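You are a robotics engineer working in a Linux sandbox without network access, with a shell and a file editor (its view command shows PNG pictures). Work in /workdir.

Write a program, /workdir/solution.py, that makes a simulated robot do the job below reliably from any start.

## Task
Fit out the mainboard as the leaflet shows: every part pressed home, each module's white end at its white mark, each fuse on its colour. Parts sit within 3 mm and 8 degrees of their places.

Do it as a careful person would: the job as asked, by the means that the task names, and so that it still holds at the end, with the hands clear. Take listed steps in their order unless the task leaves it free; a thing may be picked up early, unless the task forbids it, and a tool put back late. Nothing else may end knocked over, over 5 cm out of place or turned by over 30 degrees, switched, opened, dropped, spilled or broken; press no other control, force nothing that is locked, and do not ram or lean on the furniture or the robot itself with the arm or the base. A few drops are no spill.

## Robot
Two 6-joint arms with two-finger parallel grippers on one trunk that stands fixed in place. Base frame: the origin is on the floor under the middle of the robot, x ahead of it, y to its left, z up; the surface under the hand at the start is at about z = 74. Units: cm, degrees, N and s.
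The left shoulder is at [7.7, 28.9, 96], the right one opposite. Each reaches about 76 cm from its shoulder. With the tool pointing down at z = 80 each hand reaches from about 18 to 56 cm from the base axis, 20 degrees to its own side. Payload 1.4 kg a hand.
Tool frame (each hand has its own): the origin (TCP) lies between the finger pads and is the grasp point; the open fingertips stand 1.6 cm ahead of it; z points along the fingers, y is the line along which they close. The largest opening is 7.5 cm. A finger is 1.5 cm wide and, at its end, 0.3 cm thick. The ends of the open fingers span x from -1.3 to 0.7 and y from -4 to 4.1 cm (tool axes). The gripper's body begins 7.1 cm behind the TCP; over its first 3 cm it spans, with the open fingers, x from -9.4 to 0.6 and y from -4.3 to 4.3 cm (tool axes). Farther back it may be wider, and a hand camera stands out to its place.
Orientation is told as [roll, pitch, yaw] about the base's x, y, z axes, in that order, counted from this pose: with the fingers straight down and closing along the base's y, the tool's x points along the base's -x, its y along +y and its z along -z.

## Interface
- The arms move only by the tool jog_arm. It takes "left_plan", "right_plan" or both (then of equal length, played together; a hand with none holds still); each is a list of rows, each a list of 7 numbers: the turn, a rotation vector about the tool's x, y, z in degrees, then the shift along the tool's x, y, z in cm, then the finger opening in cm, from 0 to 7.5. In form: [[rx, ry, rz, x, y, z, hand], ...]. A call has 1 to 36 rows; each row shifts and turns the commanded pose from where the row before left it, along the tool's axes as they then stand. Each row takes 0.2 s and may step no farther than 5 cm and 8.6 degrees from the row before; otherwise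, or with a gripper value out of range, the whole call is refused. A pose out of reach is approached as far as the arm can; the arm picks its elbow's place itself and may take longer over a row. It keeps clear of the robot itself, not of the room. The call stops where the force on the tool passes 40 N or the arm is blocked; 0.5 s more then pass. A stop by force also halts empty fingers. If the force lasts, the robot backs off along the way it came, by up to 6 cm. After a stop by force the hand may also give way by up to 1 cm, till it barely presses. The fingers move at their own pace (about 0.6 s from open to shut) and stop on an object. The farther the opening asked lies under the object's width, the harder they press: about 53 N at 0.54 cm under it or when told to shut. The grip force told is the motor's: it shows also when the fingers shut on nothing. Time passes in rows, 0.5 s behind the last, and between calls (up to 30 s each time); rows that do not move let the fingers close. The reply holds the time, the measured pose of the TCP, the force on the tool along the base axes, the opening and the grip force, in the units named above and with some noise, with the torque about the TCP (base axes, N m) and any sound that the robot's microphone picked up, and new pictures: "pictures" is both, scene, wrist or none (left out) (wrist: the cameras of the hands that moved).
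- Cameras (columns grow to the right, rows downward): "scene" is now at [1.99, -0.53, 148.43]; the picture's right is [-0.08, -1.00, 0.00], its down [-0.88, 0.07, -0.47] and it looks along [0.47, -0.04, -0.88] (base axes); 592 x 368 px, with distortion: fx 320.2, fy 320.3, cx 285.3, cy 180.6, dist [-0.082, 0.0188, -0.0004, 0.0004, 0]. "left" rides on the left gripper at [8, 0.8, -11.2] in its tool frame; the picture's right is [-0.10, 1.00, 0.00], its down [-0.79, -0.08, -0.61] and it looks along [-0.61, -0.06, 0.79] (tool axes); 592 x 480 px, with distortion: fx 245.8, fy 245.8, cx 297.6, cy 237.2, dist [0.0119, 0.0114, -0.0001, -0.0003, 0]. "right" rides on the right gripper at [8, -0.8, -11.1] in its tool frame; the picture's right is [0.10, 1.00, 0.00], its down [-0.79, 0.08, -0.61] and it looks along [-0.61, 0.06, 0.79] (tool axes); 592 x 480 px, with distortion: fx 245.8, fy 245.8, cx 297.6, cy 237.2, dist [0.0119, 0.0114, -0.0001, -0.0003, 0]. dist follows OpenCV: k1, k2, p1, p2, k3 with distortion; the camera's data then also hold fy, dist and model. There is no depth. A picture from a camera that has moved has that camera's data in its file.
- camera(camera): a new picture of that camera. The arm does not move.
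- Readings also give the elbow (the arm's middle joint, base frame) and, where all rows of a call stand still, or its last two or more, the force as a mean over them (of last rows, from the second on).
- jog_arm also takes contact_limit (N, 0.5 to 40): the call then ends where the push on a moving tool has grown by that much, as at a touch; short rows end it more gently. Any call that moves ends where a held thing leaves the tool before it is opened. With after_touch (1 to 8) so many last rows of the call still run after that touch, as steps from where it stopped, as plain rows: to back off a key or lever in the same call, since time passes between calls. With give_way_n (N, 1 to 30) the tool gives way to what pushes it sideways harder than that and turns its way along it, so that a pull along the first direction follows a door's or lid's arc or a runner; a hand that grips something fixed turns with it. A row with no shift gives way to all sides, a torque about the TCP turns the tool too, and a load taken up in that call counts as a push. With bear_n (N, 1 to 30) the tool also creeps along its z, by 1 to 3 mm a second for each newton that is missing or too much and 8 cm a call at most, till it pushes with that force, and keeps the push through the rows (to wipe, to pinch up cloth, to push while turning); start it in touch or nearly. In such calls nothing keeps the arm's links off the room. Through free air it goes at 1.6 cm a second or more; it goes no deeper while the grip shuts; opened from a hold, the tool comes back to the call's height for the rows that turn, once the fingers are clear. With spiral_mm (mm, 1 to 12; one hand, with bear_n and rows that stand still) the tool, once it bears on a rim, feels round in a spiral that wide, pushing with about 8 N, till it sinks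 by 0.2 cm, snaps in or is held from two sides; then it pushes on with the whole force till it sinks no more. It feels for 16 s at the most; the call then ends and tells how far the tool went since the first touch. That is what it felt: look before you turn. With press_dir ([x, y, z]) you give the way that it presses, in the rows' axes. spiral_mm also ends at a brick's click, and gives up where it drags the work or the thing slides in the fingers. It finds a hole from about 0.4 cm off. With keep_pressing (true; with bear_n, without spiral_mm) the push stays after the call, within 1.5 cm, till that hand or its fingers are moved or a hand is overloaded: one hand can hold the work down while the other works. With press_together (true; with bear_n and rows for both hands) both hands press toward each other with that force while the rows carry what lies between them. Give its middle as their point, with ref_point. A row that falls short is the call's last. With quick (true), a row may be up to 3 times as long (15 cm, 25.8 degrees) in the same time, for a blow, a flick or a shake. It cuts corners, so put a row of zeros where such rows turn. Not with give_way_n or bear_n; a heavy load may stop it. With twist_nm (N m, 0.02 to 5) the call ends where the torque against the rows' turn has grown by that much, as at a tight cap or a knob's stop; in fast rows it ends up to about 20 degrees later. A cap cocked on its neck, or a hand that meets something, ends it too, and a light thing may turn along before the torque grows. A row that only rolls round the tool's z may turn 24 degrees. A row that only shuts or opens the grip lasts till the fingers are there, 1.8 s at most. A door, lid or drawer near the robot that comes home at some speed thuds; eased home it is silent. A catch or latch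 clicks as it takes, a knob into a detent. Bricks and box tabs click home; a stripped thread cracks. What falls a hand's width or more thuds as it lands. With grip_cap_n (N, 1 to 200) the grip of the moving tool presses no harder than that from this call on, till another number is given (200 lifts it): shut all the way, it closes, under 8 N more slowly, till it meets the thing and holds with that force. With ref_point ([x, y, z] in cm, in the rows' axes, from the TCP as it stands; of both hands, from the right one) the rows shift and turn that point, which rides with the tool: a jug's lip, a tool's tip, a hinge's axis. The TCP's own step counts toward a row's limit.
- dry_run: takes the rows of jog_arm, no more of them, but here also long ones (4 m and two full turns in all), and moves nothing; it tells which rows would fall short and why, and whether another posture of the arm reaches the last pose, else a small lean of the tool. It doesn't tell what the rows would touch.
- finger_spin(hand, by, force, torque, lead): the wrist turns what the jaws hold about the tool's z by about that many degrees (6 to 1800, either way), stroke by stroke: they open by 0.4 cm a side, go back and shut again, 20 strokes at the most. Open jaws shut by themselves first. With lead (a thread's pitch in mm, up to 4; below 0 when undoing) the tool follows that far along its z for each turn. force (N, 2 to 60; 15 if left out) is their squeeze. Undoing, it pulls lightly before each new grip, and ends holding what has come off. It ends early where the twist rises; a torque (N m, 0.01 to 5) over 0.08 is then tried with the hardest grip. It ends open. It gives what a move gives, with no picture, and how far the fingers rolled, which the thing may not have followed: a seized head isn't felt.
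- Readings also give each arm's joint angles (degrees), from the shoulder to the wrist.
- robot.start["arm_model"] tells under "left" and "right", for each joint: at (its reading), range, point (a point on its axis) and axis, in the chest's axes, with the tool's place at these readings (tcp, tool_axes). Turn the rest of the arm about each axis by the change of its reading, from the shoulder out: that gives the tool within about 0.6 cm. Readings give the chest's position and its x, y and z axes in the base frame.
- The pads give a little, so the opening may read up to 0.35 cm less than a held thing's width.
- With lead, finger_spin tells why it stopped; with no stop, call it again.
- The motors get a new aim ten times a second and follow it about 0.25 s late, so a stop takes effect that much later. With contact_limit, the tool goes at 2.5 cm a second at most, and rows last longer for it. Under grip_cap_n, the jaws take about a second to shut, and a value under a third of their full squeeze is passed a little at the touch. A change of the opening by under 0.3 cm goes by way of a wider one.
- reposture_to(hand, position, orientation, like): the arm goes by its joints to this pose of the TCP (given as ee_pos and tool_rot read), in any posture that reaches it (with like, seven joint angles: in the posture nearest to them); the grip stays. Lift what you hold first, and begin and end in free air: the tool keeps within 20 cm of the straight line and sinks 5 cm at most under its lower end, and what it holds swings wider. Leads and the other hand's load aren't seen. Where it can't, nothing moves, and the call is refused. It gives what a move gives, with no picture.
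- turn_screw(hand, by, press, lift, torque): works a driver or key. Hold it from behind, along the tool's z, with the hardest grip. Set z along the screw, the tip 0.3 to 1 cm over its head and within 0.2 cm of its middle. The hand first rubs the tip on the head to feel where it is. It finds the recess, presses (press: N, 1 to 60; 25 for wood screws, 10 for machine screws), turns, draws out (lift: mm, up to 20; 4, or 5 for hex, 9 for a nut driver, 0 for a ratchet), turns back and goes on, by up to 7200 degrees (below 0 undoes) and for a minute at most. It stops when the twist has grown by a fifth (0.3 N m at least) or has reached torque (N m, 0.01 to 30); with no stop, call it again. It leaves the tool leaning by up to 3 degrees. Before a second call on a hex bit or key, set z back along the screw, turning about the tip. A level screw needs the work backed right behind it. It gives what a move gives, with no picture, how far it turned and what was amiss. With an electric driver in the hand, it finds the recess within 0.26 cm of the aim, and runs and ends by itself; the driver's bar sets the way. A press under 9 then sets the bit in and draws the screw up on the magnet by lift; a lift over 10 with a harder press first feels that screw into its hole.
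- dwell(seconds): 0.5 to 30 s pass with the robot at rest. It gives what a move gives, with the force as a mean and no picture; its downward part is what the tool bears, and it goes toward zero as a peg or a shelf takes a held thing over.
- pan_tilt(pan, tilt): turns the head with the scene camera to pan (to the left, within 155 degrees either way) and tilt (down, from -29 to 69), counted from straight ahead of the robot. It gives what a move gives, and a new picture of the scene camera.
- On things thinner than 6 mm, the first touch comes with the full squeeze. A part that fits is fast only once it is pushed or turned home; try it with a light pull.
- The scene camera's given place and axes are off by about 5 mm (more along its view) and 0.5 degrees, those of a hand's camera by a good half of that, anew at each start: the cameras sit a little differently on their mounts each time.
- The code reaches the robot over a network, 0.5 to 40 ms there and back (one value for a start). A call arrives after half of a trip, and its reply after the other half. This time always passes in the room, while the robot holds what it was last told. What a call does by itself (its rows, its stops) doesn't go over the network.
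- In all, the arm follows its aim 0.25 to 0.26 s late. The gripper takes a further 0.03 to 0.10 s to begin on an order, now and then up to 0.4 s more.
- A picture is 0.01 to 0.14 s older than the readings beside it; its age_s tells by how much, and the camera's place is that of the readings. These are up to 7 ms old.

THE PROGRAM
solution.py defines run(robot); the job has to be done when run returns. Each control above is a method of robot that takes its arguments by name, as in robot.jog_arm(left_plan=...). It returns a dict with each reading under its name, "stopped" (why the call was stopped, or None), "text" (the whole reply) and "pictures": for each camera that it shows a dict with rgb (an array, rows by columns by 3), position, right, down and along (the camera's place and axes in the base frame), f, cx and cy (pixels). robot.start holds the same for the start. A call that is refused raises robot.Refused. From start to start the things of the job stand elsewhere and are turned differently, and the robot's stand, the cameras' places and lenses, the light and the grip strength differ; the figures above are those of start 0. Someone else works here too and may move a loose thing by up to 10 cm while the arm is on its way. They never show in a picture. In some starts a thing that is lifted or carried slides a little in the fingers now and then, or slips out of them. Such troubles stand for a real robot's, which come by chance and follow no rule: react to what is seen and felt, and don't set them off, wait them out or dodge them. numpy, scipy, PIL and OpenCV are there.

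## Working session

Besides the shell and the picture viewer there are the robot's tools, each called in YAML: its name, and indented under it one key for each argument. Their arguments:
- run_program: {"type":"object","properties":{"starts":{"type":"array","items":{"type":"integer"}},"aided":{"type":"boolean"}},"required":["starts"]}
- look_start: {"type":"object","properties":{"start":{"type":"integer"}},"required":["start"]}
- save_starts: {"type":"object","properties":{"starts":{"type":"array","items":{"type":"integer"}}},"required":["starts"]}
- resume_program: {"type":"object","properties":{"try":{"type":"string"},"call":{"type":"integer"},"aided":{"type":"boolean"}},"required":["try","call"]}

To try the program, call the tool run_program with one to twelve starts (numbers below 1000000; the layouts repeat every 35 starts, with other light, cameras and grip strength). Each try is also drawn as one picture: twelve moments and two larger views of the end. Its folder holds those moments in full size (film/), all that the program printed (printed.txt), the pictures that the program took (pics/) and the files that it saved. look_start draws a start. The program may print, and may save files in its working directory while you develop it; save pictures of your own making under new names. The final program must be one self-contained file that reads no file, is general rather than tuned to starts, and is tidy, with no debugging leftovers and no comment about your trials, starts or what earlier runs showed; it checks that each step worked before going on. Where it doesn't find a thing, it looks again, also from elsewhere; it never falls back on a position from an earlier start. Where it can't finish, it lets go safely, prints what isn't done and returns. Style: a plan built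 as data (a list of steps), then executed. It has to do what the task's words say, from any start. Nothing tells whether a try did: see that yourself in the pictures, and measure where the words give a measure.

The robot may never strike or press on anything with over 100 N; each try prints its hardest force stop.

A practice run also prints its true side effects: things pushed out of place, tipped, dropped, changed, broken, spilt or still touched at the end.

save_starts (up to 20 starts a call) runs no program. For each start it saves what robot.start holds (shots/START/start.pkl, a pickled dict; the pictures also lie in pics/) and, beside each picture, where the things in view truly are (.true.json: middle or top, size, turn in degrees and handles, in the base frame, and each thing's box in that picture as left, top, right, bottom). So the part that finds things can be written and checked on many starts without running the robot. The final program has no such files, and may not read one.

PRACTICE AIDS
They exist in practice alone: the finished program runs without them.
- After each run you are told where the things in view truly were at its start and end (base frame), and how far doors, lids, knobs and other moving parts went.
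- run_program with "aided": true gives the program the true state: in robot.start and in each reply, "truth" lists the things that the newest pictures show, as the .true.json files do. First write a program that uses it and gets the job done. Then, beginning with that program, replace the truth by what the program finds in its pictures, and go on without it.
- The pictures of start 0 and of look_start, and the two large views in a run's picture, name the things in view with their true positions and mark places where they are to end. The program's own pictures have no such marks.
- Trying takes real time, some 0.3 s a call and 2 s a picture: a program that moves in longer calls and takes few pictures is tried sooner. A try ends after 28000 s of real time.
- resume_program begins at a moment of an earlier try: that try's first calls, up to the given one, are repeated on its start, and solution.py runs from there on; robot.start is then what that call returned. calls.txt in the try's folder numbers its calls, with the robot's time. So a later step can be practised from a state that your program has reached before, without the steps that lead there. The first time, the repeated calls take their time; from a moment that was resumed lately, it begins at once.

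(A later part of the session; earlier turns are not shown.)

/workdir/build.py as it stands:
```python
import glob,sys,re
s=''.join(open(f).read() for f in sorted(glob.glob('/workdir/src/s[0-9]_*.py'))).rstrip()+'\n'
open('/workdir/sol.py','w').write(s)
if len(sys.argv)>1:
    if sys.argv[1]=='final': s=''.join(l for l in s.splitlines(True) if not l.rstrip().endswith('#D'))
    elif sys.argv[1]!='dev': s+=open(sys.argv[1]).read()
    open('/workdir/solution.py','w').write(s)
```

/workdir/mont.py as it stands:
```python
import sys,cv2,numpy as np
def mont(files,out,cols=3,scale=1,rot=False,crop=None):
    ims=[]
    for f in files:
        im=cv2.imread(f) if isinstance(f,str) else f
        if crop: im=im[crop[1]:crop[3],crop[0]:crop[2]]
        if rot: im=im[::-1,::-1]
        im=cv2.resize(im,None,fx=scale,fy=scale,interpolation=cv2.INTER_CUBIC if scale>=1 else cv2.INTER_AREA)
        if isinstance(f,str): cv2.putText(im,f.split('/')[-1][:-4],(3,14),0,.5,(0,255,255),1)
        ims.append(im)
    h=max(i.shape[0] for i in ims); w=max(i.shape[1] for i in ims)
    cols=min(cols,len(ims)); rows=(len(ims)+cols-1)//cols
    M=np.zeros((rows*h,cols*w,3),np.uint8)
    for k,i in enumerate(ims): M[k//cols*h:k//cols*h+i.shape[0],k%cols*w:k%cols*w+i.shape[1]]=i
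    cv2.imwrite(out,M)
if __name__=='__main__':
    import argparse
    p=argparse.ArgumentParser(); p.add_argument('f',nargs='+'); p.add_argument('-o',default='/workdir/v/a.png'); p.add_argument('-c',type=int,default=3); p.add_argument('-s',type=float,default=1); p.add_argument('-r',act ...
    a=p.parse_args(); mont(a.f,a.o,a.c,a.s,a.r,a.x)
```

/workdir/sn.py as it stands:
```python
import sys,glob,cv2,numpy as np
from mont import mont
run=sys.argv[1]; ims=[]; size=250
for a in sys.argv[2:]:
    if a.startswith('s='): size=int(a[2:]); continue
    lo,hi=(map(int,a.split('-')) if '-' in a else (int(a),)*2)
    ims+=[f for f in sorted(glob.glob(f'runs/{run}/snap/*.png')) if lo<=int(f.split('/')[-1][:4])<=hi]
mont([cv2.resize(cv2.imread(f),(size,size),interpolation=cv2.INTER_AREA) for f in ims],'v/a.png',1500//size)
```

run_program:
  starts: [108,110,111,113,119,129,130,131]

```text
start 108: the program ran to its end; ended at 1206 s after 641 calls; force stops 0; side effects: none; picture: runs/040_start108/film.png
truly, at the start (base frame, cm): processor module middle [54.4, 24.1, 74.7], turned -64.0 degrees; screen module middle [65.2, 6.6, 74.7], turned -58.0 degrees; driver module middle [40.3, 16.9, 75.1], turned -70.0 degrees; driver module middle [33.2, 20.7, 75.1], turned 128.0 degrees; driver module middle [56.4, 19.6, 75.1], turned 104.0 degrees; driver module middle [41.5, 11.6, 75.1], turned 179.0 degrees; driver module middle [41.8, 20.5, 75.1], turned -100.0 degrees; blue relay middle [36.0, 12.6, 75.1], turned 178.0 degrees; blue relay middle [63.0, -4.6, 75.1], turned -147.0 degrees; red fuse middle [31.1, 0.9, 74.2], turned -82.0 degrees; blue fuse middle [30.7, -14.3, 74.2], turned -98.0 degrees; yellow fuse middle [31.4, 10.4, 74.2],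 turned 61.0 degrees; terminal plug middle [68.2, -15.6, 75.0], turned -122.0 degrees; terminal plug middle [34.9, -9.2, 75.0], turned -10.0 degrees; terminal plug middle [36.2, -14.9, 75.0], turned 6.0 degrees; terminal plug middle [62.6, -12.6, 75.0], turned -17.0 degrees
truly, at the end (base frame, cm): processor module middle [49.0, 9.0, 76.3], turned -90.0 degrees; screen module middle [48.8, 4.8, 76.3], turned -90.0 degrees; driver module middle [54.2, 4.5, 76.7], turned -90.0 degrees; driver module middle [54.2, -3.5, 76.7], turned -90.0 degrees; driver module middle [54.2, -7.5, 76.7], turned -90.0 degrees; driver module middle [54.2, 8.5, 76.7], turned -90.0 degrees; driver module middle [54.2, 0.5, 76.7], turned -90.0 degrees; blue relay middle [50.6, 0.0, 76.8], turned 90.0 degrees; blue relay middle [47.4, 0.0, 76.7], turned -90.0 degrees; terminal plug middle [58.5, -7.5, 76.6], turned -91.0 degrees; terminal plug middle [58.5, 4.5, 76.6], turned 90.0 degrees; terminal plug middle [58.5, 0.5, 76.6], turned 90.0 degrees; terminal plug middle [58.5, -3.5, 76.6], turned -92.0 degrees; terminal plug middle [58.5, 8.5, 76.6], turned 90.0 degrees; mailer left front ear middle [35.4, -51.1, 74.1], turned to -0.0 degrees (shut 90.0, open 0.0); battery cover middle [37.0, 46.0, 74.9], turned -84.0 degrees
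truly, parts that move: mailer left front ear turns from 90 (shut) to 0 (open) degrees: -0 at the start, -0 to -0 on the way, -0 at the end
The mainboard is fitted out.

start 110: the program ran to its end; ended at 1140 s after 608 calls; force stops 0; side effects: none; picture: runs/040_start110/film.png
truly, at the start (base frame, cm): processor module middle [62.7, 30.3, 74.7], turned 1.0 degrees; screen module middle [53.5, 19.8, 74.7], turned 177.0 degrees; driver module middle [29.2, 21.2, 75.1], turned -32.0 degrees; driver module middle [33.6, 22.3, 75.1], turned -103.0 degrees; driver module middle [38.5, 18.8, 75.1], turned 16.0 degrees; driver module middle [34.3, 16.6, 75.1], turned 75.0 degrees; driver module middle [48.3, 29.3, 75.1], turned 16.0 degrees; blue relay middle [59.0, -20.1, 75.1], turned 105.0 degrees; blue relay middle [51.3, -18.4, 75.1], turned 122.0 degrees; red fuse middle [34.3, -4.9, 74.2], turned -157.0 degrees; blue fuse middle [28.2, 9.3, 74.2], turned 156.0 degrees; yellow fuse middle [28.5, 15.0, 74.2], turned 118.0 degrees; terminal plug middle [25.0, -4.1, 75.0], turned 66.0 degrees; terminal plug middle [60.4, -7.2, 75.0], turned 174.0 degrees; terminal plug middle [60.7, 5.3, 75.0], turned -164.0 degrees; terminal plug middle [61.4, 12.1, 75.0], turned -33.0 degrees
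truly, at the end (base frame, cm): processor module middle [44.0, 14.0, 76.3], turned -90.0 degrees; screen module middle [43.8, 9.8, 76.4], turned -90.0 degrees; driver module middle [49.2, 9.5, 76.7], turned -90.0 degrees; driver module middle [49.2, 13.5, 76.7], turned -90.0 degrees; driver module middle [49.2, 1.5, 76.8], turned -90.0 degrees; driver module middle [49.2, -2.5, 76.7], turned -90.0 degrees; driver module middle [49.2, 5.5, 76.7], turned -90.0 degrees; blue relay middle [42.4, 5.0, 76.7], turned 90.0 degrees; blue relay middle [45.7, 5.0, 76.7], turned 90.0 degrees; red fuse middle [44.0, 1.1, 76.6], turned -88.0 degrees; blue fuse middle [44.0, -1.2, 76.5], turned 91.0 degrees; yellow fuse middle [44.0, -3.5, 76.5], turned 89.0 degrees; terminal plug middle [53.5, 5.5, 76.6], turned 91.0 degrees; terminal plug middle [53.5, 1.5, 76.6], turned -89.0 degrees; terminal plug middle [53.5, -2.5, 76.7], turned -89.0 degrees; terminal plug middle [53.5, 9.6, 76.7], turned -90.0 degrees
processor module: it sits wrongly
The mainboard is fitted out.

start 111: the program ran to its end; ended at 1150 s after 608 calls; force stops 1, the hardest at 40 N; side effects: none; picture: runs/040_start111/film.png
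truly, at the start (base frame, cm): processor module middle [65.6, 21.4, 74.7], turned 171.0 degrees; screen module middle [55.2, 26.1, 74.7], turned -114.0 degrees; driver module middle [30.4, 17.3, 75.1], turned -176.0 degrees; driver module middle [30.9, 30.1, 75.1], turned 174.0 degrees; driver module middle [36.7, 18.4, 75.1], turned 102.0 degrees; driver module middle [49.3, 28.6, 75.1], turned 81.0 degrees; driver module middle [37.2, 22.2, 75.1], turned 25.0 degrees; blue relay middle [36.6, -13.8, 75.1], turned -80.0 degrees; blue relay middle [55.3, -23.7, 75.1], turned 98.0 degrees; red fuse middle [35.5, -2.2, 74.2], turned 43.0 degrees; blue fuse middle [25.4, 0.8, 74.2], turned 143.0 degrees; yellow fuse middle [26.7, 9.1, 74.2], turned -94.0 degrees; terminal plug middle [41.0, -10.0, 75.0], turned -129.0 degrees; terminal plug middle [31.8, -9.0, 75.0], turned -22.0 degrees; terminal plug middle [36.2, -17.9, 75.0], turned -124.0 degrees; terminal plug middle [49.1, -13.8, 75.0], turned 1.0 degrees
truly, at the end (base frame, cm): processor module middle [44.0, 14.0, 76.3], turned -90.0 degrees; screen module middle [43.8, 9.8, 76.3], turned -90.0 degrees; driver module middle [49.2, 13.5, 76.7], turned -90.0 degrees; driver module middle [49.2, 9.5, 76.7], turned -90.0 degrees; driver module middle [49.2, -2.5, 76.7], turned -90.0 degrees; driver module middle [49.2, 5.5, 76.7], turned -90.0 degrees; driver module middle [49.2, 1.5, 76.7], turned -90.0 degrees; blue relay middle [42.4, 5.0, 76.7], turned -90.0 degrees; blue relay middle [45.7, 5.0, 76.7], turned 90.0 degrees; red fuse middle [44.0, 1.1, 76.6], turned -89.0 degrees; blue fuse middle [44.0, -1.2, 76.6], turned -90.0 degrees; yellow fuse middle [44.0, -3.5, 76.5], turned 89.0 degrees;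 terminal plug middle [53.5, 9.5, 76.6], turned -90.0 degrees; terminal plug middle [53.5, 13.5, 76.6], turned 90.0 degrees; terminal plug middle [53.5, 5.5, 76.6], turned -89.0 degrees; terminal plug middle [53.5, 1.5, 76.7], turned -90.0 degrees
driver module 5: the driver module is no longer where it was
The mainboard is fitted out.

start 113: the program ran to its end; ended at 1341 s after 679 calls; force stops 0; side effects: none; picture: runs/040_start113/film.png
truly, at the start (base frame, cm): processor module middle [67.1, 15.3, 74.7], turned -89.0 degrees; screen module middle [59.2, 25.2, 74.7], turned -51.0 degrees; driver module middle [38.3, 15.9, 75.1], turned 119.0 degrees; driver module middle [52.3, 25.7, 75.1], turned 84.0 degrees; driver module middle [62.3, 12.2, 75.1], turned 98.0 degrees; driver module middle [37.0, 26.9, 75.1], turned -91.0 degrees; driver module middle [54.1, 21.1, 75.1], turned -91.0 degrees; blue relay middle [54.0, -19.1, 75.1], turned -1.0 degrees; blue relay middle [38.9, -11.5, 75.1], turned 107.0 degrees; red fuse middle [37.8, 1.4, 74.2], turned -85.0 degrees; blue fuse middle [48.8, -17.0, 74.2], turned 154.0 degrees; yellow fuse middle [35.1, 11.3, 74.2], turned -96.0 degrees; terminal plug middle [68.9, -6.7, 75.0], turned 109.0 degrees; terminal plug middle [49.0, -9.6, 75.0], turned 18.0 degrees; terminal plug middle [47.2, 23.4, 75.0], turned -124.0 degrees; terminal plug middle [37.4, -20.8, 75.0], turned -32.0 degrees
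truly, at the end (base frame, cm): processor module middle [49.0, 14.0, 76.3], turned -90.0 degrees; screen module middle [48.8, 9.8, 76.3], turned -90.0 degrees; driver module middle [54.2, 5.5, 76.7], turned -90.0 degrees; driver module middle [54.2, 1.5, 76.7], turned -90.0 degrees; driver module middle [54.2, -2.5, 76.7], turned -90.0 degrees; driver module middle [54.2, 13.5, 76.7], turned -90.0 degrees; driver module middle [54.2, 9.5, 76.7], turned -90.0 degrees; blue relay middle [47.4, 5.0, 76.8], turned -90.0 degrees; blue relay middle [50.7, 5.0, 76.8], turned 90.0 degrees; terminal plug middle [58.5, 1.5, 76.6], turned 90.0 degrees; terminal plug middle [58.5, 9.5, 76.6], turned 90.0 degrees; terminal plug middle [58.5, 13.5, 76.6], turned -90.0 degrees; terminal plug middle [58.5, -2.5, 76.6], turned -90.0 degrees; terminal plug middle [58.5, 5.5, 76.6], turned 90.0 degrees; mailer left front ear middle [35.4, -46.1, 74.1], turned to -0.0 degrees (shut 90.0, open 0.0); mailer front wall middle [35.3, -57.0, 74.1], turned to 0.0 degrees (shut 90.0, open 0.0)
truly, parts that move: mailer left front ear turns from 90 (shut) to 0 (open) degrees: -0 at the start, -0 to -0 on the way, -0 at the end; mailer front wall turns from 90 (shut) to 0 (open) degrees: 0 at the start, 0 to 0 on the way, 0 at the end
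driver module 2: the driver module is not between the fingers
The mainboard is fitted out.

start 119: the program ran to its end; ended at 1227 s after 685 calls; force stops 1, the hardest at 40 N; side effects: none; picture: runs/040_start119/film.png
truly, at the start (base frame, cm): processor module middle [58.9, 28.1, 74.7], turned 67.0 degrees; screen module middle [51.4, 25.7, 74.7], turned -125.0 degrees; driver module middle [35.8, 20.8, 75.1], turned -99.0 degrees; driver module middle [36.6, 30.1, 75.1], turned -117.0 degrees; driver module middle [49.3, 18.7, 75.1], turned 33.0 degrees; driver module middle [45.8, 29.0, 75.1], turned 159.0 degrees; driver module middle [56.0, 18.0, 75.1], turned -34.0 degrees; blue relay middle [34.0, -6.6, 75.1], turned 1.0 degrees; blue relay middle [64.8, -18.0, 75.1], turned 73.0 degrees; red fuse middle [41.7, 20.1, 74.2], turned 40.0 degrees; blue fuse middle [27.6, 0.7, 74.2], turned -96.0 degrees; yellow fuse middle [31.7, 14.2, 74.2], turned 69.0 degrees; terminal plug middle [47.4, -12.0, 75.0], turned -133.0 degrees; terminal plug middle [60.2, 1.8, 75.0], turned -168.0 degrees; terminal plug middle [56.5, -3.5, 75.0], turned -102.0 degrees; terminal plug middle [36.0, -0.8, 75.0], turned 69.0 degrees
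truly, at the end (base frame, cm): processor module middle [44.0, 14.0, 76.3], turned -90.0 degrees; screen module middle [43.8, 9.8, 76.4], turned -90.0 degrees; driver module middle [49.2, 1.5, 76.7], turned -90.0 degrees; driver module middle [49.2, 13.5, 76.7], turned -90.0 degrees; driver module middle [49.2, -2.5, 76.7], turned -90.0 degrees; driver module middle [49.2, 9.5, 76.7], turned -90.0 degrees; driver module middle [49.2, 5.5, 76.7], turned -90.0 degrees; blue relay middle [45.7, 5.0, 76.7], turned 91.0 degrees; blue relay middle [42.4, 5.0, 76.7], turned 89.0 degrees; red fuse middle [44.0, 1.1, 76.6], turned 92.0 degrees; blue fuse middle [44.0, -1.2, 76.6], turned 91.0 degrees; yellow fuse middle [44.0, -3.5, 76.5], turned 90.0 degrees; terminal plug middle [53.5, 9.5, 76.7], turned -90.0 degrees; terminal plug middle [53.5, -2.5, 76.6], turned -89.0 degrees; terminal plug middle [53.5, 1.5, 76.6], turned -90.0 degrees; terminal plug middle [53.5, 13.5, 76.6], turned 91.0 degrees
driver module 5: the driver module is no longer where it was
The mainboard is fitted out.

start 129: the program ran to its end; ended at 1019 s after 548 calls; force stops 0; side effects: none; picture: runs/040_start129/film.png
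truly, at the start (base frame, cm): processor module middle [59.7, 35.0, 74.7], turned -105.0 degrees; screen module middle [62.8, 20.8, 74.7], turned -20.0 degrees; driver module middle [34.1, 21.2, 75.1], turned -123.0 degrees; driver module middle [31.8, 29.8, 75.1], turned -116.0 degrees; driver module middle [44.0, 15.6, 75.1], turned -26.0 degrees; driver module middle [44.4, 33.8, 75.1], turned -178.0 degrees; driver module middle [52.6, 25.8, 75.1], turned 109.0 degrees; blue relay middle [51.5, -15.2, 75.1], turned -71.0 degrees; blue relay middle [32.6, 0.6, 75.1], turned -131.0 degrees; red fuse middle [39.2, 21.9, 74.2], turned -121.0 degrees; blue fuse middle [36.3, -4.2, 74.2], turned 176.0 degrees; yellow fuse middle [39.2, 2.0, 74.2], turned -45.0 degrees; terminal plug middle [44.3, 3.3, 75.0], turned 120.0 degrees; terminal plug middle [40.9, -5.8, 75.0], turned 55.0 degrees; terminal plug middle [41.8, 10.6, 75.0], turned -143.0 degrees; terminal plug middle [43.7, -12.0, 75.0], turned -80.0 degrees
truly, at the end (base frame, cm): processor module middle [49.0, 19.0, 76.4], turned -90.0 degrees; screen module middle [48.8, 14.8, 76.3], turned -91.0 degrees; driver module middle [54.2, 18.5, 76.7], turned -90.0 degrees; driver module middle [54.2, 10.5, 76.7], turned -90.0 degrees; driver module middle [54.2, 6.5, 76.7], turned -90.0 degrees; driver module middle [54.2, 14.5, 76.7], turned -90.0 degrees; driver module middle [54.2, 2.5, 76.7], turned -90.0 degrees; blue relay middle [47.4, 10.0, 76.8], turned -90.0 degrees; blue relay middle [50.7, 10.0, 76.7], turned -90.0 degrees; red fuse middle [49.0, 6.1, 76.6], turned -88.0 degrees; blue fuse middle [49.0, 3.8, 76.5], turned 90.0 degrees; yellow fuse middle [48.9, 1.5, 76.6], turned 92.0 degrees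; terminal plug middle [58.5, 6.5, 76.6], turned 89.0 degrees; terminal plug middle [58.5, 18.5, 76.6], turned 90.0 degrees; terminal plug middle [58.5, 14.5, 76.6], turned -90.0 degrees; terminal plug middle [58.5, 10.5, 76.6], turned -90.0 degrees
driver module 4: the driver module is no longer where it was
The mainboard is fitted out.

start 130: the program ran to its end; ended at 1368 s after 732 calls; force stops 0; side effects: none; picture: runs/040_start130/film.png
truly, at the start (base frame, cm): processor module middle [64.9, 15.8, 74.7], turned 171.0 degrees; screen module middle [70.8, 12.9, 74.7], turned -140.0 degrees; driver module middle [44.1, 5.8, 75.1], turned 160.0 degrees; driver module middle [44.4, 14.0, 75.1], turned 148.0 degrees; driver module middle [58.0, 14.2, 75.1], turned -31.0 degrees; driver module middle [60.7, 20.8, 75.1], turned 107.0 degrees; driver module middle [49.6, 9.7, 75.1], turned 152.0 degrees; blue relay middle [59.3, -20.7, 75.1], turned -77.0 degrees; blue relay middle [36.6, 9.3, 75.1], turned 144.0 degrees; red fuse middle [52.9, -20.3, 74.2], turned -118.0 degrees; blue fuse middle [39.5, -13.9, 74.2], turned -120.0 degrees; yellow fuse middle [45.0, 2.4, 74.2], turned -83.0 degrees; terminal plug middle [36.8, -18.8, 75.0], turned -150.0 degrees; terminal plug middle [60.9, -16.7, 75.0], turned 34.0 degrees; terminal plug middle [44.9, -17.3, 75.0], turned 137.0 degrees; terminal plug middle [70.8, 3.1, 75.0], turned -180.0 degrees
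truly, at the end (base frame, cm): processor module middle [54.0, 4.0, 76.4], turned -89.0 degrees; screen module middle [53.8, -0.2, 76.4], turned -90.0 degrees; driver module middle [59.2, 3.5, 76.8], turned -90.0 degrees; driver module middle [59.2, -8.5, 76.8], turned -90.0 degrees; driver module middle [59.2, -4.5, 76.8], turned -90.0 degrees; driver module middle [59.2, -12.5, 76.7], turned -90.0 degrees; driver module middle [59.2, -0.5, 76.8], turned -90.0 degrees; blue relay middle [55.7, -5.0, 76.8], turned -91.0 degrees; blue relay middle [52.4, -5.0, 76.7], turned 90.0 degrees; red fuse middle [54.0, -8.9, 76.6], turned 90.0 degrees; blue fuse middle [54.0, -11.2, 76.6], turned 90.0 degrees; yellow fuse middle [54.0, -13.5, 76.5], turned 90.0 degrees; terminal plug middle [63.5, -4.5, 76.6], turned 91.0 degrees; terminal plug middle [63.5, -0.5, 76.6], turned 89.0 degrees; terminal plug middle [63.5, -8.5, 76.6], turned 90.0 degrees; terminal plug middle [63.5, 3.5, 76.6], turned -89.0 degrees
red fuse: the red fuse is no longer where it was
The mainboard is fitted out.

start 131: the program ran to its end; ended at 1469 s after 781 calls; force stops 2, the hardest at 40 N; side effects: none; picture: runs/040_start131/film.png
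truly, at the start (base frame, cm): processor module middle [62.1, 21.0, 74.7], turned -1.0 degrees; screen module middle [64.1, 15.4, 74.7], turned 174.0 degrees; driver module middle [43.5, 18.2, 75.1], turned -85.0 degrees; driver module middle [44.8, 26.2, 75.1], turned -135.0 degrees; driver module middle [40.7, 14.1, 75.1], turned -140.0 degrees; driver module middle [53.0, 20.0, 75.1], turned 156.0 degrees; driver module middle [69.3, 13.2, 75.1], turned 93.0 degrees; blue relay middle [43.3, -7.7, 75.1], turned -31.0 degrees; blue relay middle [53.4, -24.3, 75.1], turned -17.0 degrees; red fuse middle [47.5, -4.0, 74.2], turned -8.0 degrees; blue fuse middle [40.5, -13.7, 74.2], turned 35.0 degrees; yellow fuse middle [35.5, 6.3, 74.2], turned -88.0 degrees; terminal plug middle [42.4, 9.6, 75.0], turned -72.0 degrees; terminal plug middle [70.1, -19.5, 75.0], turned -70.0 degrees; terminal plug middle [44.0, -23.9, 75.0], turned 66.0 degrees; terminal plug middle [58.4, -22.1, 75.0], turned 172.0 degrees
truly, at the end (base frame, cm): processor module middle [54.0, 9.0, 76.3], turned -90.0 degrees; screen module middle [53.8, 4.8, 76.3], turned -90.0 degrees; driver module middle [59.2, 8.5, 76.7], turned -90.0 degrees; driver module middle [59.2, -7.5, 76.8], turned -91.0 degrees; driver module middle [59.2, 4.5, 76.7], turned -90.0 degrees; driver module middle [59.2, 0.5, 76.8], turned -90.0 degrees; driver module middle [59.2, -3.5, 76.8], turned -90.0 degrees; blue relay middle [55.7, 0.0, 76.8], turned -91.0 degrees; blue relay middle [52.4, 0.0, 76.7], turned -90.0 degrees; yellow fuse middle [54.0, -8.5, 76.5], turned 90.0 degrees; terminal plug middle [63.5, 8.5, 76.6], turned -90.0 degrees; terminal plug middle [63.5, -7.5, 76.6], turned -90.0 degrees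; terminal plug middle [63.5, 0.5, 76.6], turned 90.0 degrees; terminal plug middle [63.5, -3.5, 76.7], turned 89.0 degrees; terminal plug middle [63.5, 4.5, 76.6], turned -90.0 degrees; mailer left front ear middle [40.4, -51.1, 74.1], turned to -0.0 degrees (shut 90.0, open 0.0)
truly, parts that move: mailer left front ear turns from 90 (shut) to 0 (open) degrees: -0 at the start, -0 to -0 on the way, -0 at the end
processor module: the processor module is no longer where it was
terminal plug 2: the terminal plug sits too badly in the fingers
terminal plug 2: the terminal plug is not in its socket
The mainboard is fitted out.
```

```bash
cd /workdir && python3 build.py final && for s in 108 113 131; do echo == $s; grep "seated?" runs/040_start$s/out.txt | grep fuse | cut -c1-160; done; ls runs/040_start108/film; python3 - <<'E'
import cv2,glob,numpy as np
rows=[]
for s in (108,113,131):
    L=[l for l in open(f'/workdir/runs/040_start{s}/out.txt') if 'seated?' in l and 'yellow' in l][-1]; n=int(L[1:L.index(']')])
    fs=sorted(glob.glob(f'/workdir/runs/040_start{s}/snap/{n:04d}_*.png'))[-2:]
    ps=sorted(glob.glob(f'/workdir/runs/040_start{s}/pics/*.png'))[-1]
    im=cv2.imread(ps)[::-1,::-1]; im=cv2.resize(im,(370,300))
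    rows.append(np.hstack([cv2.imread(f) for f in fs]+[im]))
cv2.imwrite('/workdir/v/a.png',np.vstack(rows))
E
```

```text
== 108
[386] seated? red fuse [0.57 0.57] [ 0.02  0.04 -0.01 -0.05 -0.24  0.92] [1.   0.79] None
[422] seated? blue fuse [0.61 0.66] [-0.06  0.03  0.09 -4.32  0.3  -0.74] [1.   0.99] None
[477] seated? yellow fuse [0.65 0.68] [-0.05  0.04  0.07 -7.03 -0.02 -1.13] [1. 1.] None
[486] seated? yellow fuse [0.58 0.58 0.57] [-0.03 -0.01  0.01 -0.86 -0.07 -0.99] [1. 1.] None
== 113
[404] seated? red fuse [0.45 0.44 0.37] [-0.04  0.    0.02 -1.13 -0.71  0.2 ] [0.74 1.  ] None
[446] seated? blue fuse [0.66 0.66 0.66] [-0.05 -0.01  0.05 -0.25  0.77 -0.23] [1. 1.] None
[497] seated? yellow fuse [0.27 0.68] [-0.11  0.07  0.2   1.19  0.85 -0.8 ] [1.   0.99] None
[506] seated? yellow fuse [0.62 0.61 0.61] [-0.04  0.01  0.03 -0.5  -0.21  0.18] [1. 1.] None
== 131
[431] seated? red fuse [0.66 0.59] [-0.05  0.06  0.06 -1.    0.06  1.64] [1. 1.] None
[485] seated? blue fuse [0.21 0.66] [-0.01  0.05  0.    0.67 -2.19 -0.87] [1. 1.] None
[531] seated? yellow fuse [0.7  0.69] [-0.17  0.06  0.25 -1.83  0.09 -0.79] [1. 1.] None
[540] seated? yellow fuse [0.51 0.43 0.53] [-0.05  0.04 -0.1   0.52  0.84  0.41] [1. 1.] None
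00_0s.png
01_41s.png
02_74s.png
03_124s.png
04_215s.png
05_274s.png
06_387s.png
07_491s.png
08_686s.png
09_956s.png
10_1067s.png
11_1206s.png
```

View /workdir/v/a.png

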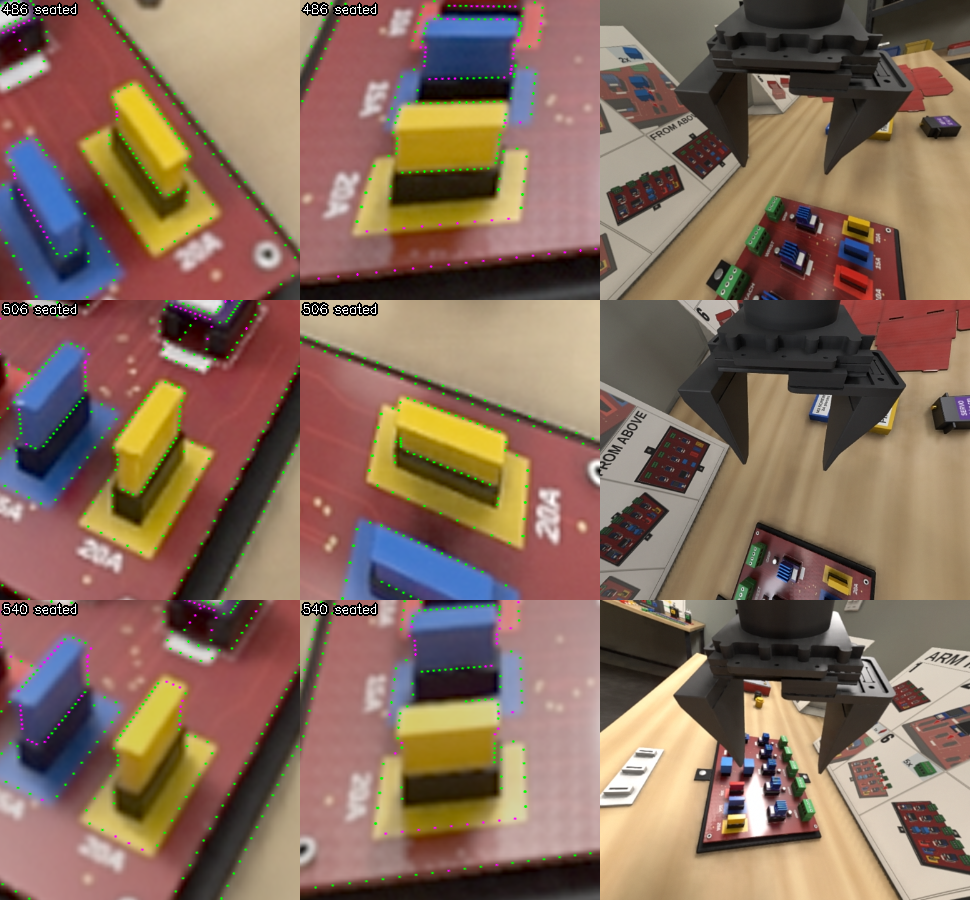

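```bash
cd /workdir && for s in 108 110 111 113 119 129 130 131; do echo == $s; grep -n "!!!!!\|   call" runs/040_start$s/out.txt | cut -c1-170; done; grep -v seed runs/040_start110/out.txt | awk '/=====.*processor/{f=1} /=====.*driver module 1/{f=0} f' | grep -v "  board\|  rack\|still mov" | cut -c1-190 | head -50
```

```text
== 108
543:[549]    call {} stopped in row 6 (left hand): the arm was blocked; the commanded pose is now the measured one [] F [3.0, -2.6, 1.3]
== 110
123:[110] !!!!! sits wrongly [ 0.   -0.45 -0.18  1.15  0.49 -0.08]
== 111
230:[262] !!!!! driver module 5 the driver module is no longer where it was
496:[552]    call {} stopped in row 4 (left hand): the force on the tool passed its limit at 40 N (the readings are from after the stop); the commanded pose is now the me
== 113
163:[154] !!!!! driver module 2 the driver module is not between the fingers
555:[585]    call {} stopped in row 6 (right hand): the arm was blocked; the commanded pose is now the measured one [] F [1.0, -1.0, 0.1]
577:[609]    call {} stopped in row 6 (right hand): the arm was blocked; the commanded pose is now the measured one [] F [0.2, 0.6, -0.9]
591:[615]    call {} stopped in row 6 (right hand): the arm was blocked; the commanded pose is now the measured one [] F [-1.1, -1.2, -0.2]
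== 119
221:[232] !!!!! driver module 5 the driver module is no longer where it was
529:[552]    call {} stopped in row 5 (left hand): the force on the tool passed its limit at 40 N (the readings are from after the stop); the commanded pose is now the me
== 129
174:[171] !!!!! driver module 4 the driver module is no longer where it was
506:[537]    call {} stopped in row 6 (left hand): the arm was blocked (hand on something outside); the commanded pose is now the measured one [] F [-3.1, 2.1, 2.1]
== 130
299:[348] !!!!! red fuse the red fuse is no longer where it was
518:[575]    call {} stopped in row 6 (right hand): the arm was blocked; the commanded pose is now the measured one [] F [2.1, 0.7, -1.2]
553:[617]    call {} stopped in row 6 (right hand): the arm was blocked; the commanded pose is now the measured one [] F [0.7, 0.4, 0.8]
584:[658]    call {} stopped in row 6 (right hand): the arm was blocked; the commanded pose is now the measured one [] F [0.3, -0.7, 1.0]
629:[723]    call {} stopped in row 6 (right hand): the arm was blocked (hand on something outside); the commanded pose is now the measured one [] F [1.0, -0.3, 0.1]
== 131
90:[93] !!!!! processor module the processor module is no longer where it was
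517:[555]    call {} stopped in row 5 (left hand): the force on the tool passed its limit at 40 N (the readings are from after the stop); the commanded pose is now the me
529:[570]    call {} stopped in row 6 (left hand): the arm was blocked (hand on something outside); the commanded pose is now the measured one [] F [-1.2, 1.0, -0.5]
546:[590] !!!!! terminal plug 2 the terminal plug sits too badly in the fingers
547:[591]    call {} stopped in row 2 (right hand): the force on the tool passed its limit at 40 N (the readings are from after the stop); the commanded pose is now the m
568:[615] !!!!! terminal plug 2 the terminal plug is not in its socket
611:[649]    call {} stopped in row 6 (left hand): the arm was blocked; the commanded pose is now the measured one [] F [0.0, 1.1, -0.1]
625:[666]    call {} stopped in row 6 (left hand): the arm was blocked (hand on something outside); the commanded pose is now the measured one [] F [0.3, 0.0, -0.2]
652:[691]    call {} stopped in row 6 (right hand): the arm was blocked; the commanded pose is now the measured one [] F [-2.6, -2.5, 1.2]
688:[735]    call {} stopped in row 6 (right hand): the arm was blocked (hand on something outside); the commanded pose is now the measured one [] F [-3.6, -3.0, 1.1]
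711:[761]    call {} stopped in row 6 (right hand): the arm was blocked; the commanded pose is now the measured one [] F [0.2, -0.1, -0.8]
730:[770]    call {} stopped in row 6 (right hand): the arm was blocked; the commanded pose is now the measured one [] F [-4.1, -2.8, 2.9]
[78] ===== processor module left axis 0 tilt -28.89 [62.97 29.78 74.72] 0.86 (0.8, 0, 0) cost 2.06 stop None
[80] hover 0.90 0.90 [-0.03  0.18  0.03  0.44 -0.41 -0.12] [(0.9, [0.0, 1.0, 91.0]), (0.46, [-0.0, 0.0, -89.0])]
[82] look [0.85 0.86] [-0.02 -0.22 -0.1   0.11 -0.12 -0.21] tips over foot 2.07 F 1.70 off [-0.1   0.14  1.61 -0.37  0.19  0.36]
[84] look [0.85 0.84] [ 0.02 -0.07  0.06  0.16 -0.59 -0.12] tips over foot 0.28 F 1.50 off [-0.05  0.09 -0.17 -0.11  0.8   0.1 ]
[87]   held [0.37 0.74] 0.74 1 [-0.07  0.02 -0.13 -0.03 -0.04  0.05] gap 4.33
[87]   left behind? 0.74 0.16
[89]   held [0.82 0.77] 0.82 0 [-0.   -0.   -0.   -0.01  0.01  0.02] gap 4.33
[89] gauge off [ 0.42  0.31  3.14  0.26 -0.04  0.82] F -0.20 None
[91]   held [0.83 0.76] 0.83 0 [-0.   -0.   -0.   -0.01  0.01  0.02] gap 4.33
[91] gauge off [-0.26 -0.22  0.39  0.57  0.22 -0.4 ] F 4.70 None
[91]   touch in 0.03 astray 0.42 error [0.02 0.34 0.19]
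[93]   held [0.83 0.79] 0.83 0 [-0.   -0.   -0.   -0.01  0.01  0.02] gap 4.33
[93] gauge off [-0.14 -0.25  0.09  0.31  0.11 -0.38] F 3.00 None
[93]   touch in 0.16 astray 0.82 error [-0.01 -0.1  -0.06]
[95]   held [0.85 0.8 ] 0.85 0 [-0.   -0.   -0.   -0.01  0.01  0.02] gap 4.33
[95] gauge off [-0.12 -0.25  0.09  0.26  0.11 -0.52] F 3.50 None
[95]   touch in 0.11 astray 0.88 error [-0.01 -0.13 -0.07]
[97]   held [0.83 0.77] 0.83 0 [-0.   -0.   -0.   -0.01 -0.01  0.02] gap 4.33
[97] gauge off [ 0.3  -0.24  0.37 -0.21 -0.45 -0.45] F 3.80 None
[97]   touch in 0.00 astray 0.54 error [0.05 0.3  0.21]
[99]   held [0.82 0.75] 0.82 0 [-0.   -0.   -0.   -0.01 -0.01  0.01] gap 4.33
[99] gauge off [ 0.23 -0.22  0.38 -0.2  -0.37 -0.37] F 4.40 None
[99]   touch in 0.00 astray 0.12 error [0.06 0.3  0.22]
[101]   held [0.85 0.78] 0.85 0 [-0.   -0.   -0.    0.    0.01  0.  ] gap 4.33
[101] gauge off [-0.14 -0.25  0.09 -0.04  0.3  -0.71] F 2.70 None
[101]   touch in 0.84 astray 0.14 error [0.06 0.3  0.24]
[103]   held [0.76 0.72] 0.76 0 [-0.   -0.   -0.   -0.    0.01  0.01] gap 4.33
[103] gauge off [-0.14 -0.31 -0.19 -0.    0.02 -0.61] F 19.70 None
[103]   touch in 0.97 astray 0.03 error [0.09 0.3  0.22]
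[103] PUSHED processor module try 5 sink 0.28 z -0.19
[110] seated? processor module [0.66 0.65 0.85] [ 0.   -0.45 -0.18  1.15  0.49 -0.08] [1.   0.99] None
[110] !!!!! sits wrongly [ 0.   -0.45 -0.18  1.15  0.49 -0.08]
[110] ===== processor module left axis 0 tilt 1.14 [44.19 13.09 76.02] 0.85 (0.8, 0, 0) cost 4.10 stop None
[112] hover 0.83 0.83 [-0.03  0.2   0.17  0.77 -0.32 -0.  ] [(0.83, [2.0, 0.0, -1.0]), (0.43, [1.0, -4.0, 179.0])]
[114] look [0.81 0.82] [-0.01 -0.02 -0.01  0.52 -0.56  0.23] tips over foot 2.00 F 0.00 off [ 0.02 -0.12  1.53 -0.66  0.6  -0.32]
[116] look [0.81 0.81] [-0.   -0.08 -0.04 -0.8  -0.33  0.1 ] tips over foot 0.57 F 0.90 off [ 0.09  0.    0.11  0.49  0.62 -0.24]
[119]   held [0.78 0.81] 0.81 1 [ 0.01  0.01 -0.11  0.12 -0.63 -0.25] gap 4.34
[119]   left behind? 0.81 0.23
[121]   held [0.91 0.83] 0.91 0 [-0.    0.   -0.    0.   -0.   -0.01] gap 4.34
[121] gauge off [ 0.01 -0.1   2.9   0.21  0.37 -0.14] F 0.00 None
[123]   held [0.87 0.8 ] 0.87 0 [-0. -0. -0. -0.  0. -0.] gap 4.34
[123] gauge off [ 0.09  0.11  0.69 -0.09 -0.69  0.33] F 5.30 None
[123]   touch in 0.30 astray 0.00 error [-0.    0.   -0.05]
[125]   held [0.9  0.83] 0.90 0 [-0.  0. -0. -0.  0. -0.] gap 4.34
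[125] gauge off [ 0.02  0.1   0.1  -0.12 -0.48  0.  ] F 20.10 None
[125]   touch in 0.98 astray 0.01 error [-0.01 -0.04 -0.08]
[125] PUSHED processor module try 0 sink 0.59 z 0.10
[132] seated? processor module [0.89 0.89 0.89] [ 0.02  0.01 -0.01 -0.57 -0.5   0.07] [0.97 1.  ] None
```

```bash
cd /workdir && awk -F'[][]' '$2>=575 && $2<=660' runs/040_start131/out.txt | grep -v "seed\|  board\|  rack\|still mov" | cut -c1-180 | head -60; awk '$1>=586 && $1<=596' runs/040_start131/log.txt | cut -c1-230; python3 sn.py 040_start131 580-622 s=240
```

```text
[577] hover 0.85 0.85 [-0.4   0.07 -0.35  0.12 -0.16 -0.12] [(0.85, [0.0, 1.0, 32.0])]
[579] look [0.82 0.81] [ 0.15  0.02 -0.14  0.5   0.32 -0.41] tips over foot 2.49 F 3.90 off [-0.13  0.04  1.41 -0.47 -0.52  0.48]
[581] look [] [0. 0. 0. 0. 0. 0.] tips over foot 1.13 F 0.80 off [-0.16 -0.02  0.06 -0.2   0.19  0.36]
[584]   held [0.43 0.77] 0.77 1 [ 0.06 -0.02  0.04  0.06 -0.92 -0.13] gap 1.97
[584]   left behind? 0.77 0.07
[587]   held [0.73 0.66] 0.73 0 [ 0.   -0.    0.    0.   -0.   -0.01] gap 1.97
[587] gauge off [-0.14 -0.17  2.96  0.42 -0.77  0.68] F -0.40 None
[590]   held [0.28 0.22] 0.28 0 [ 0. -0.  0. -0.  0.  0.] gap 1.97
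[590] gauge off [-1.45 -0.81 -0.16 -1.23  1.99 -0.42] F 2.80 None
[590]   touch in 0.00 astray 0.00 error [0. 0. 0.]
[590] !!!!! terminal plug 2 the terminal plug sits too badly in the fingers
[591]    call {} stopped in row 2 (right hand): the force on the tool passed its limit at 40 N (the readings are from after the stop); the commanded pose is now the measured one []
[592]   missed [-1.12 -0.57 -1.55 -2.09  2.88 -0.19]
[594] set down 6.20 [ 0.03 -0.1  -0.41 -0.59  0.29 -0.24]
[597] scan 5 cover [0.74 0.85 1.   1.  ]
[607] racks [] []
[612] seated? terminal plug [0.62 0.42] [-0.17  0.01 -0.33 -1.   -0.28 -1.09] [-0.93 -0.98] None
[615] seated? terminal plug [0.66 0.42] [-0.04  0.02 -0.52 -1.5  -0.64 -1.9 ] [-0.99 -0.93] None
[615] !!!!! terminal plug 2 the terminal plug is not in its socket
[615] scan 7 cover [0.77 0.91 1.   1.  ]
[630] racks [0.02 0.02] []
[630] ===== terminal plug 2 left axis 1 tilt -49.16 [ 54.41 -17.64  75.01] 0.80 (0.8, 0, 0) cost 4.12 stop None
[632] hover 0.86 0.86 [-0.05 -0.05 -0.13 -0.29  0.04  0.98] [(0.86, [-1.0, 1.0, 140.0])]
[634] look [0.8 0.8] [ 0.19 -0.2  -0.15 -0.15 -0.26 -0.32] tips over foot 2.82 F 1.10 off [-0.37  0.43  1.77  0.29  0.26 -0.12]
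[636] look [0.79 0.79] [ 0.02 -0.07  0.04 -0.87 -0.54  0.14] tips over foot 2.38 F 0.30 off [0.01 0.05 1.33 0.91 0.6  0.05]
[638] look [0.71 0.69] [ 0.13 -0.11 -0.16  2.05  1.91 -0.17] tips over foot 1.17 F 0.10 off [-0.28  0.28  0.08 -1.68 -1.85  0.16]
[641]   held [0.41 0.84] 0.84 1 [-0.16 -0.01 -0.09 -0.04  1.89  0.04] gap 1.95
[641]   left behind? 0.84 0.07
[642]   missed [-0.23  0.4  -1.47  0.41  0.48  0.35]
[644]   held [0.81 0.75] 0.81 0 [-0.    0.   -0.   -0.    0.    0.01] gap 1.95
[644] gauge off [-0.29 -0.1   2.44  0.16 -0.09 -0.13] F 0.00 None
[646]   held [0.32 0.28] 0.32 0 [ 0.    0.    0.   -0.    0.01  0.  ] gap 1.95
[646] gauge off [ 0.22 -0.16  0.78 -0.6  -0.66 -0.41] F 2.20 None
[646]   touch in 0.11 astray 0.00 error [-0.06  0.    0.01]
[648]   held [0.33 0.29] 0.33 0 [ 0.    0.    0.   -0.    0.01  0.  ] gap 1.95
[648] gauge off [ 0.48  0.06  0.67 -0.52 -0.73  0.61] F 1.30 None
[648]   touch in 0.88 astray 0.00 error [-0.42  0.01  0.04]
[649]    call {} stopped in row 6 (left hand): the arm was blocked; the commanded pose is now the measured one [] F [0.0, 1.1, -0.1]
[650]   held [0.33 0.27] 0.33 0 [0.   0.   0.   0.   0.01 0.  ] gap 1.95
[650] gauge off [ 0.4  -0.01  0.34 -1.37 -0.61 -0.1 ] F -0.10 None
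[650]   touch in 0.97 astray 0.00 error [-0.42  0.01  0.04]
[650] PUSHED terminal plug try 1 sink 0.33 z 0.34
[659] seated? terminal plug [0.75 0.77 0.75] [-0.13  0.06  0.36 -2.21  0.91  0.28] [0.96 0.98] None
586 dwell {'seconds': 1.5} t 1129.8 1.7s
587 camera {'camera': 'right'} t None 1.0s
588 r 18 [ 1.51  2.21 -0.56  2.73 -0.39  1.95] g0.00 {} -> [61.76, 5.74, 79.45] [7.2, -47.3, -7.3] F [-27.7, -20.4, 2.0] g 1.97 54.5 None t 1134.5 4.4s []
589 dwell {'seconds': 1.5} t 1136.5 2.0s
590 camera {'camera': 'right'} t None 0.9s
591 r 7 [ 0.64 -0.69  0.32 -3.18  0.29 -3.05] g0.00 {} -> [61.29, 5.34, 78.03] [5.0, -45.9, -5.8] F [7.9, 7.2, -2.5] g 1.97 54.5 stopped in row 2 (right hand): the force on the tool passed its limit at 40 N (the readings are from 
592 r 15 [ 24.42  -4.13  28.82  -3.53 -21.13  -2.77] g0.00 {} -> [55.31, -13.62, 82.25] [15.4, -46.5, -50.9] F [1.1, 0.8, 2.0] g 1.97 53.4 None t 1142.0 3.5s []
593 r 4 [ 2.66  0.76 -2.32  1.41 -1.29  0.74] g0.00 {} -> [53.72, -14.38, 80.06] [9.0, -45.8, -46.4] F [-0.3, 0.5, 1.6] g 1.97 54.2 None t 1143.3 1.2s []
594 r 8 [ 1.23  2.21 -1.9   3.79 -1.08  2.71] g0.00 {} -> [54.32, -14.27, 77.13] [9.3, -46.5, -47.0] F [-4.6, -2.4, 6.2] g 1.97 53.6 None t 1145.5 2.4s []
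595 r 2 [-1.72 -2.79  2.48 -1.99  1.31 -0.65] g0.00 {} -> [54.4, -14.08, 77.3] [9.9, -46.8, -47.5] F [-4.3, -3.8, 2.5] g 1.97 53.6 None t 1146.5 1.1s []
596 r 1 [0. 0. 0. 0. 0. 0.] g3.67 {} -> [54.43, -14.13, 77.33] [10.0, -46.8, -47.7] F [-1.2, -1.0, 0.3] g 3.7 0.1 None t 1147.4 0.6s []
```

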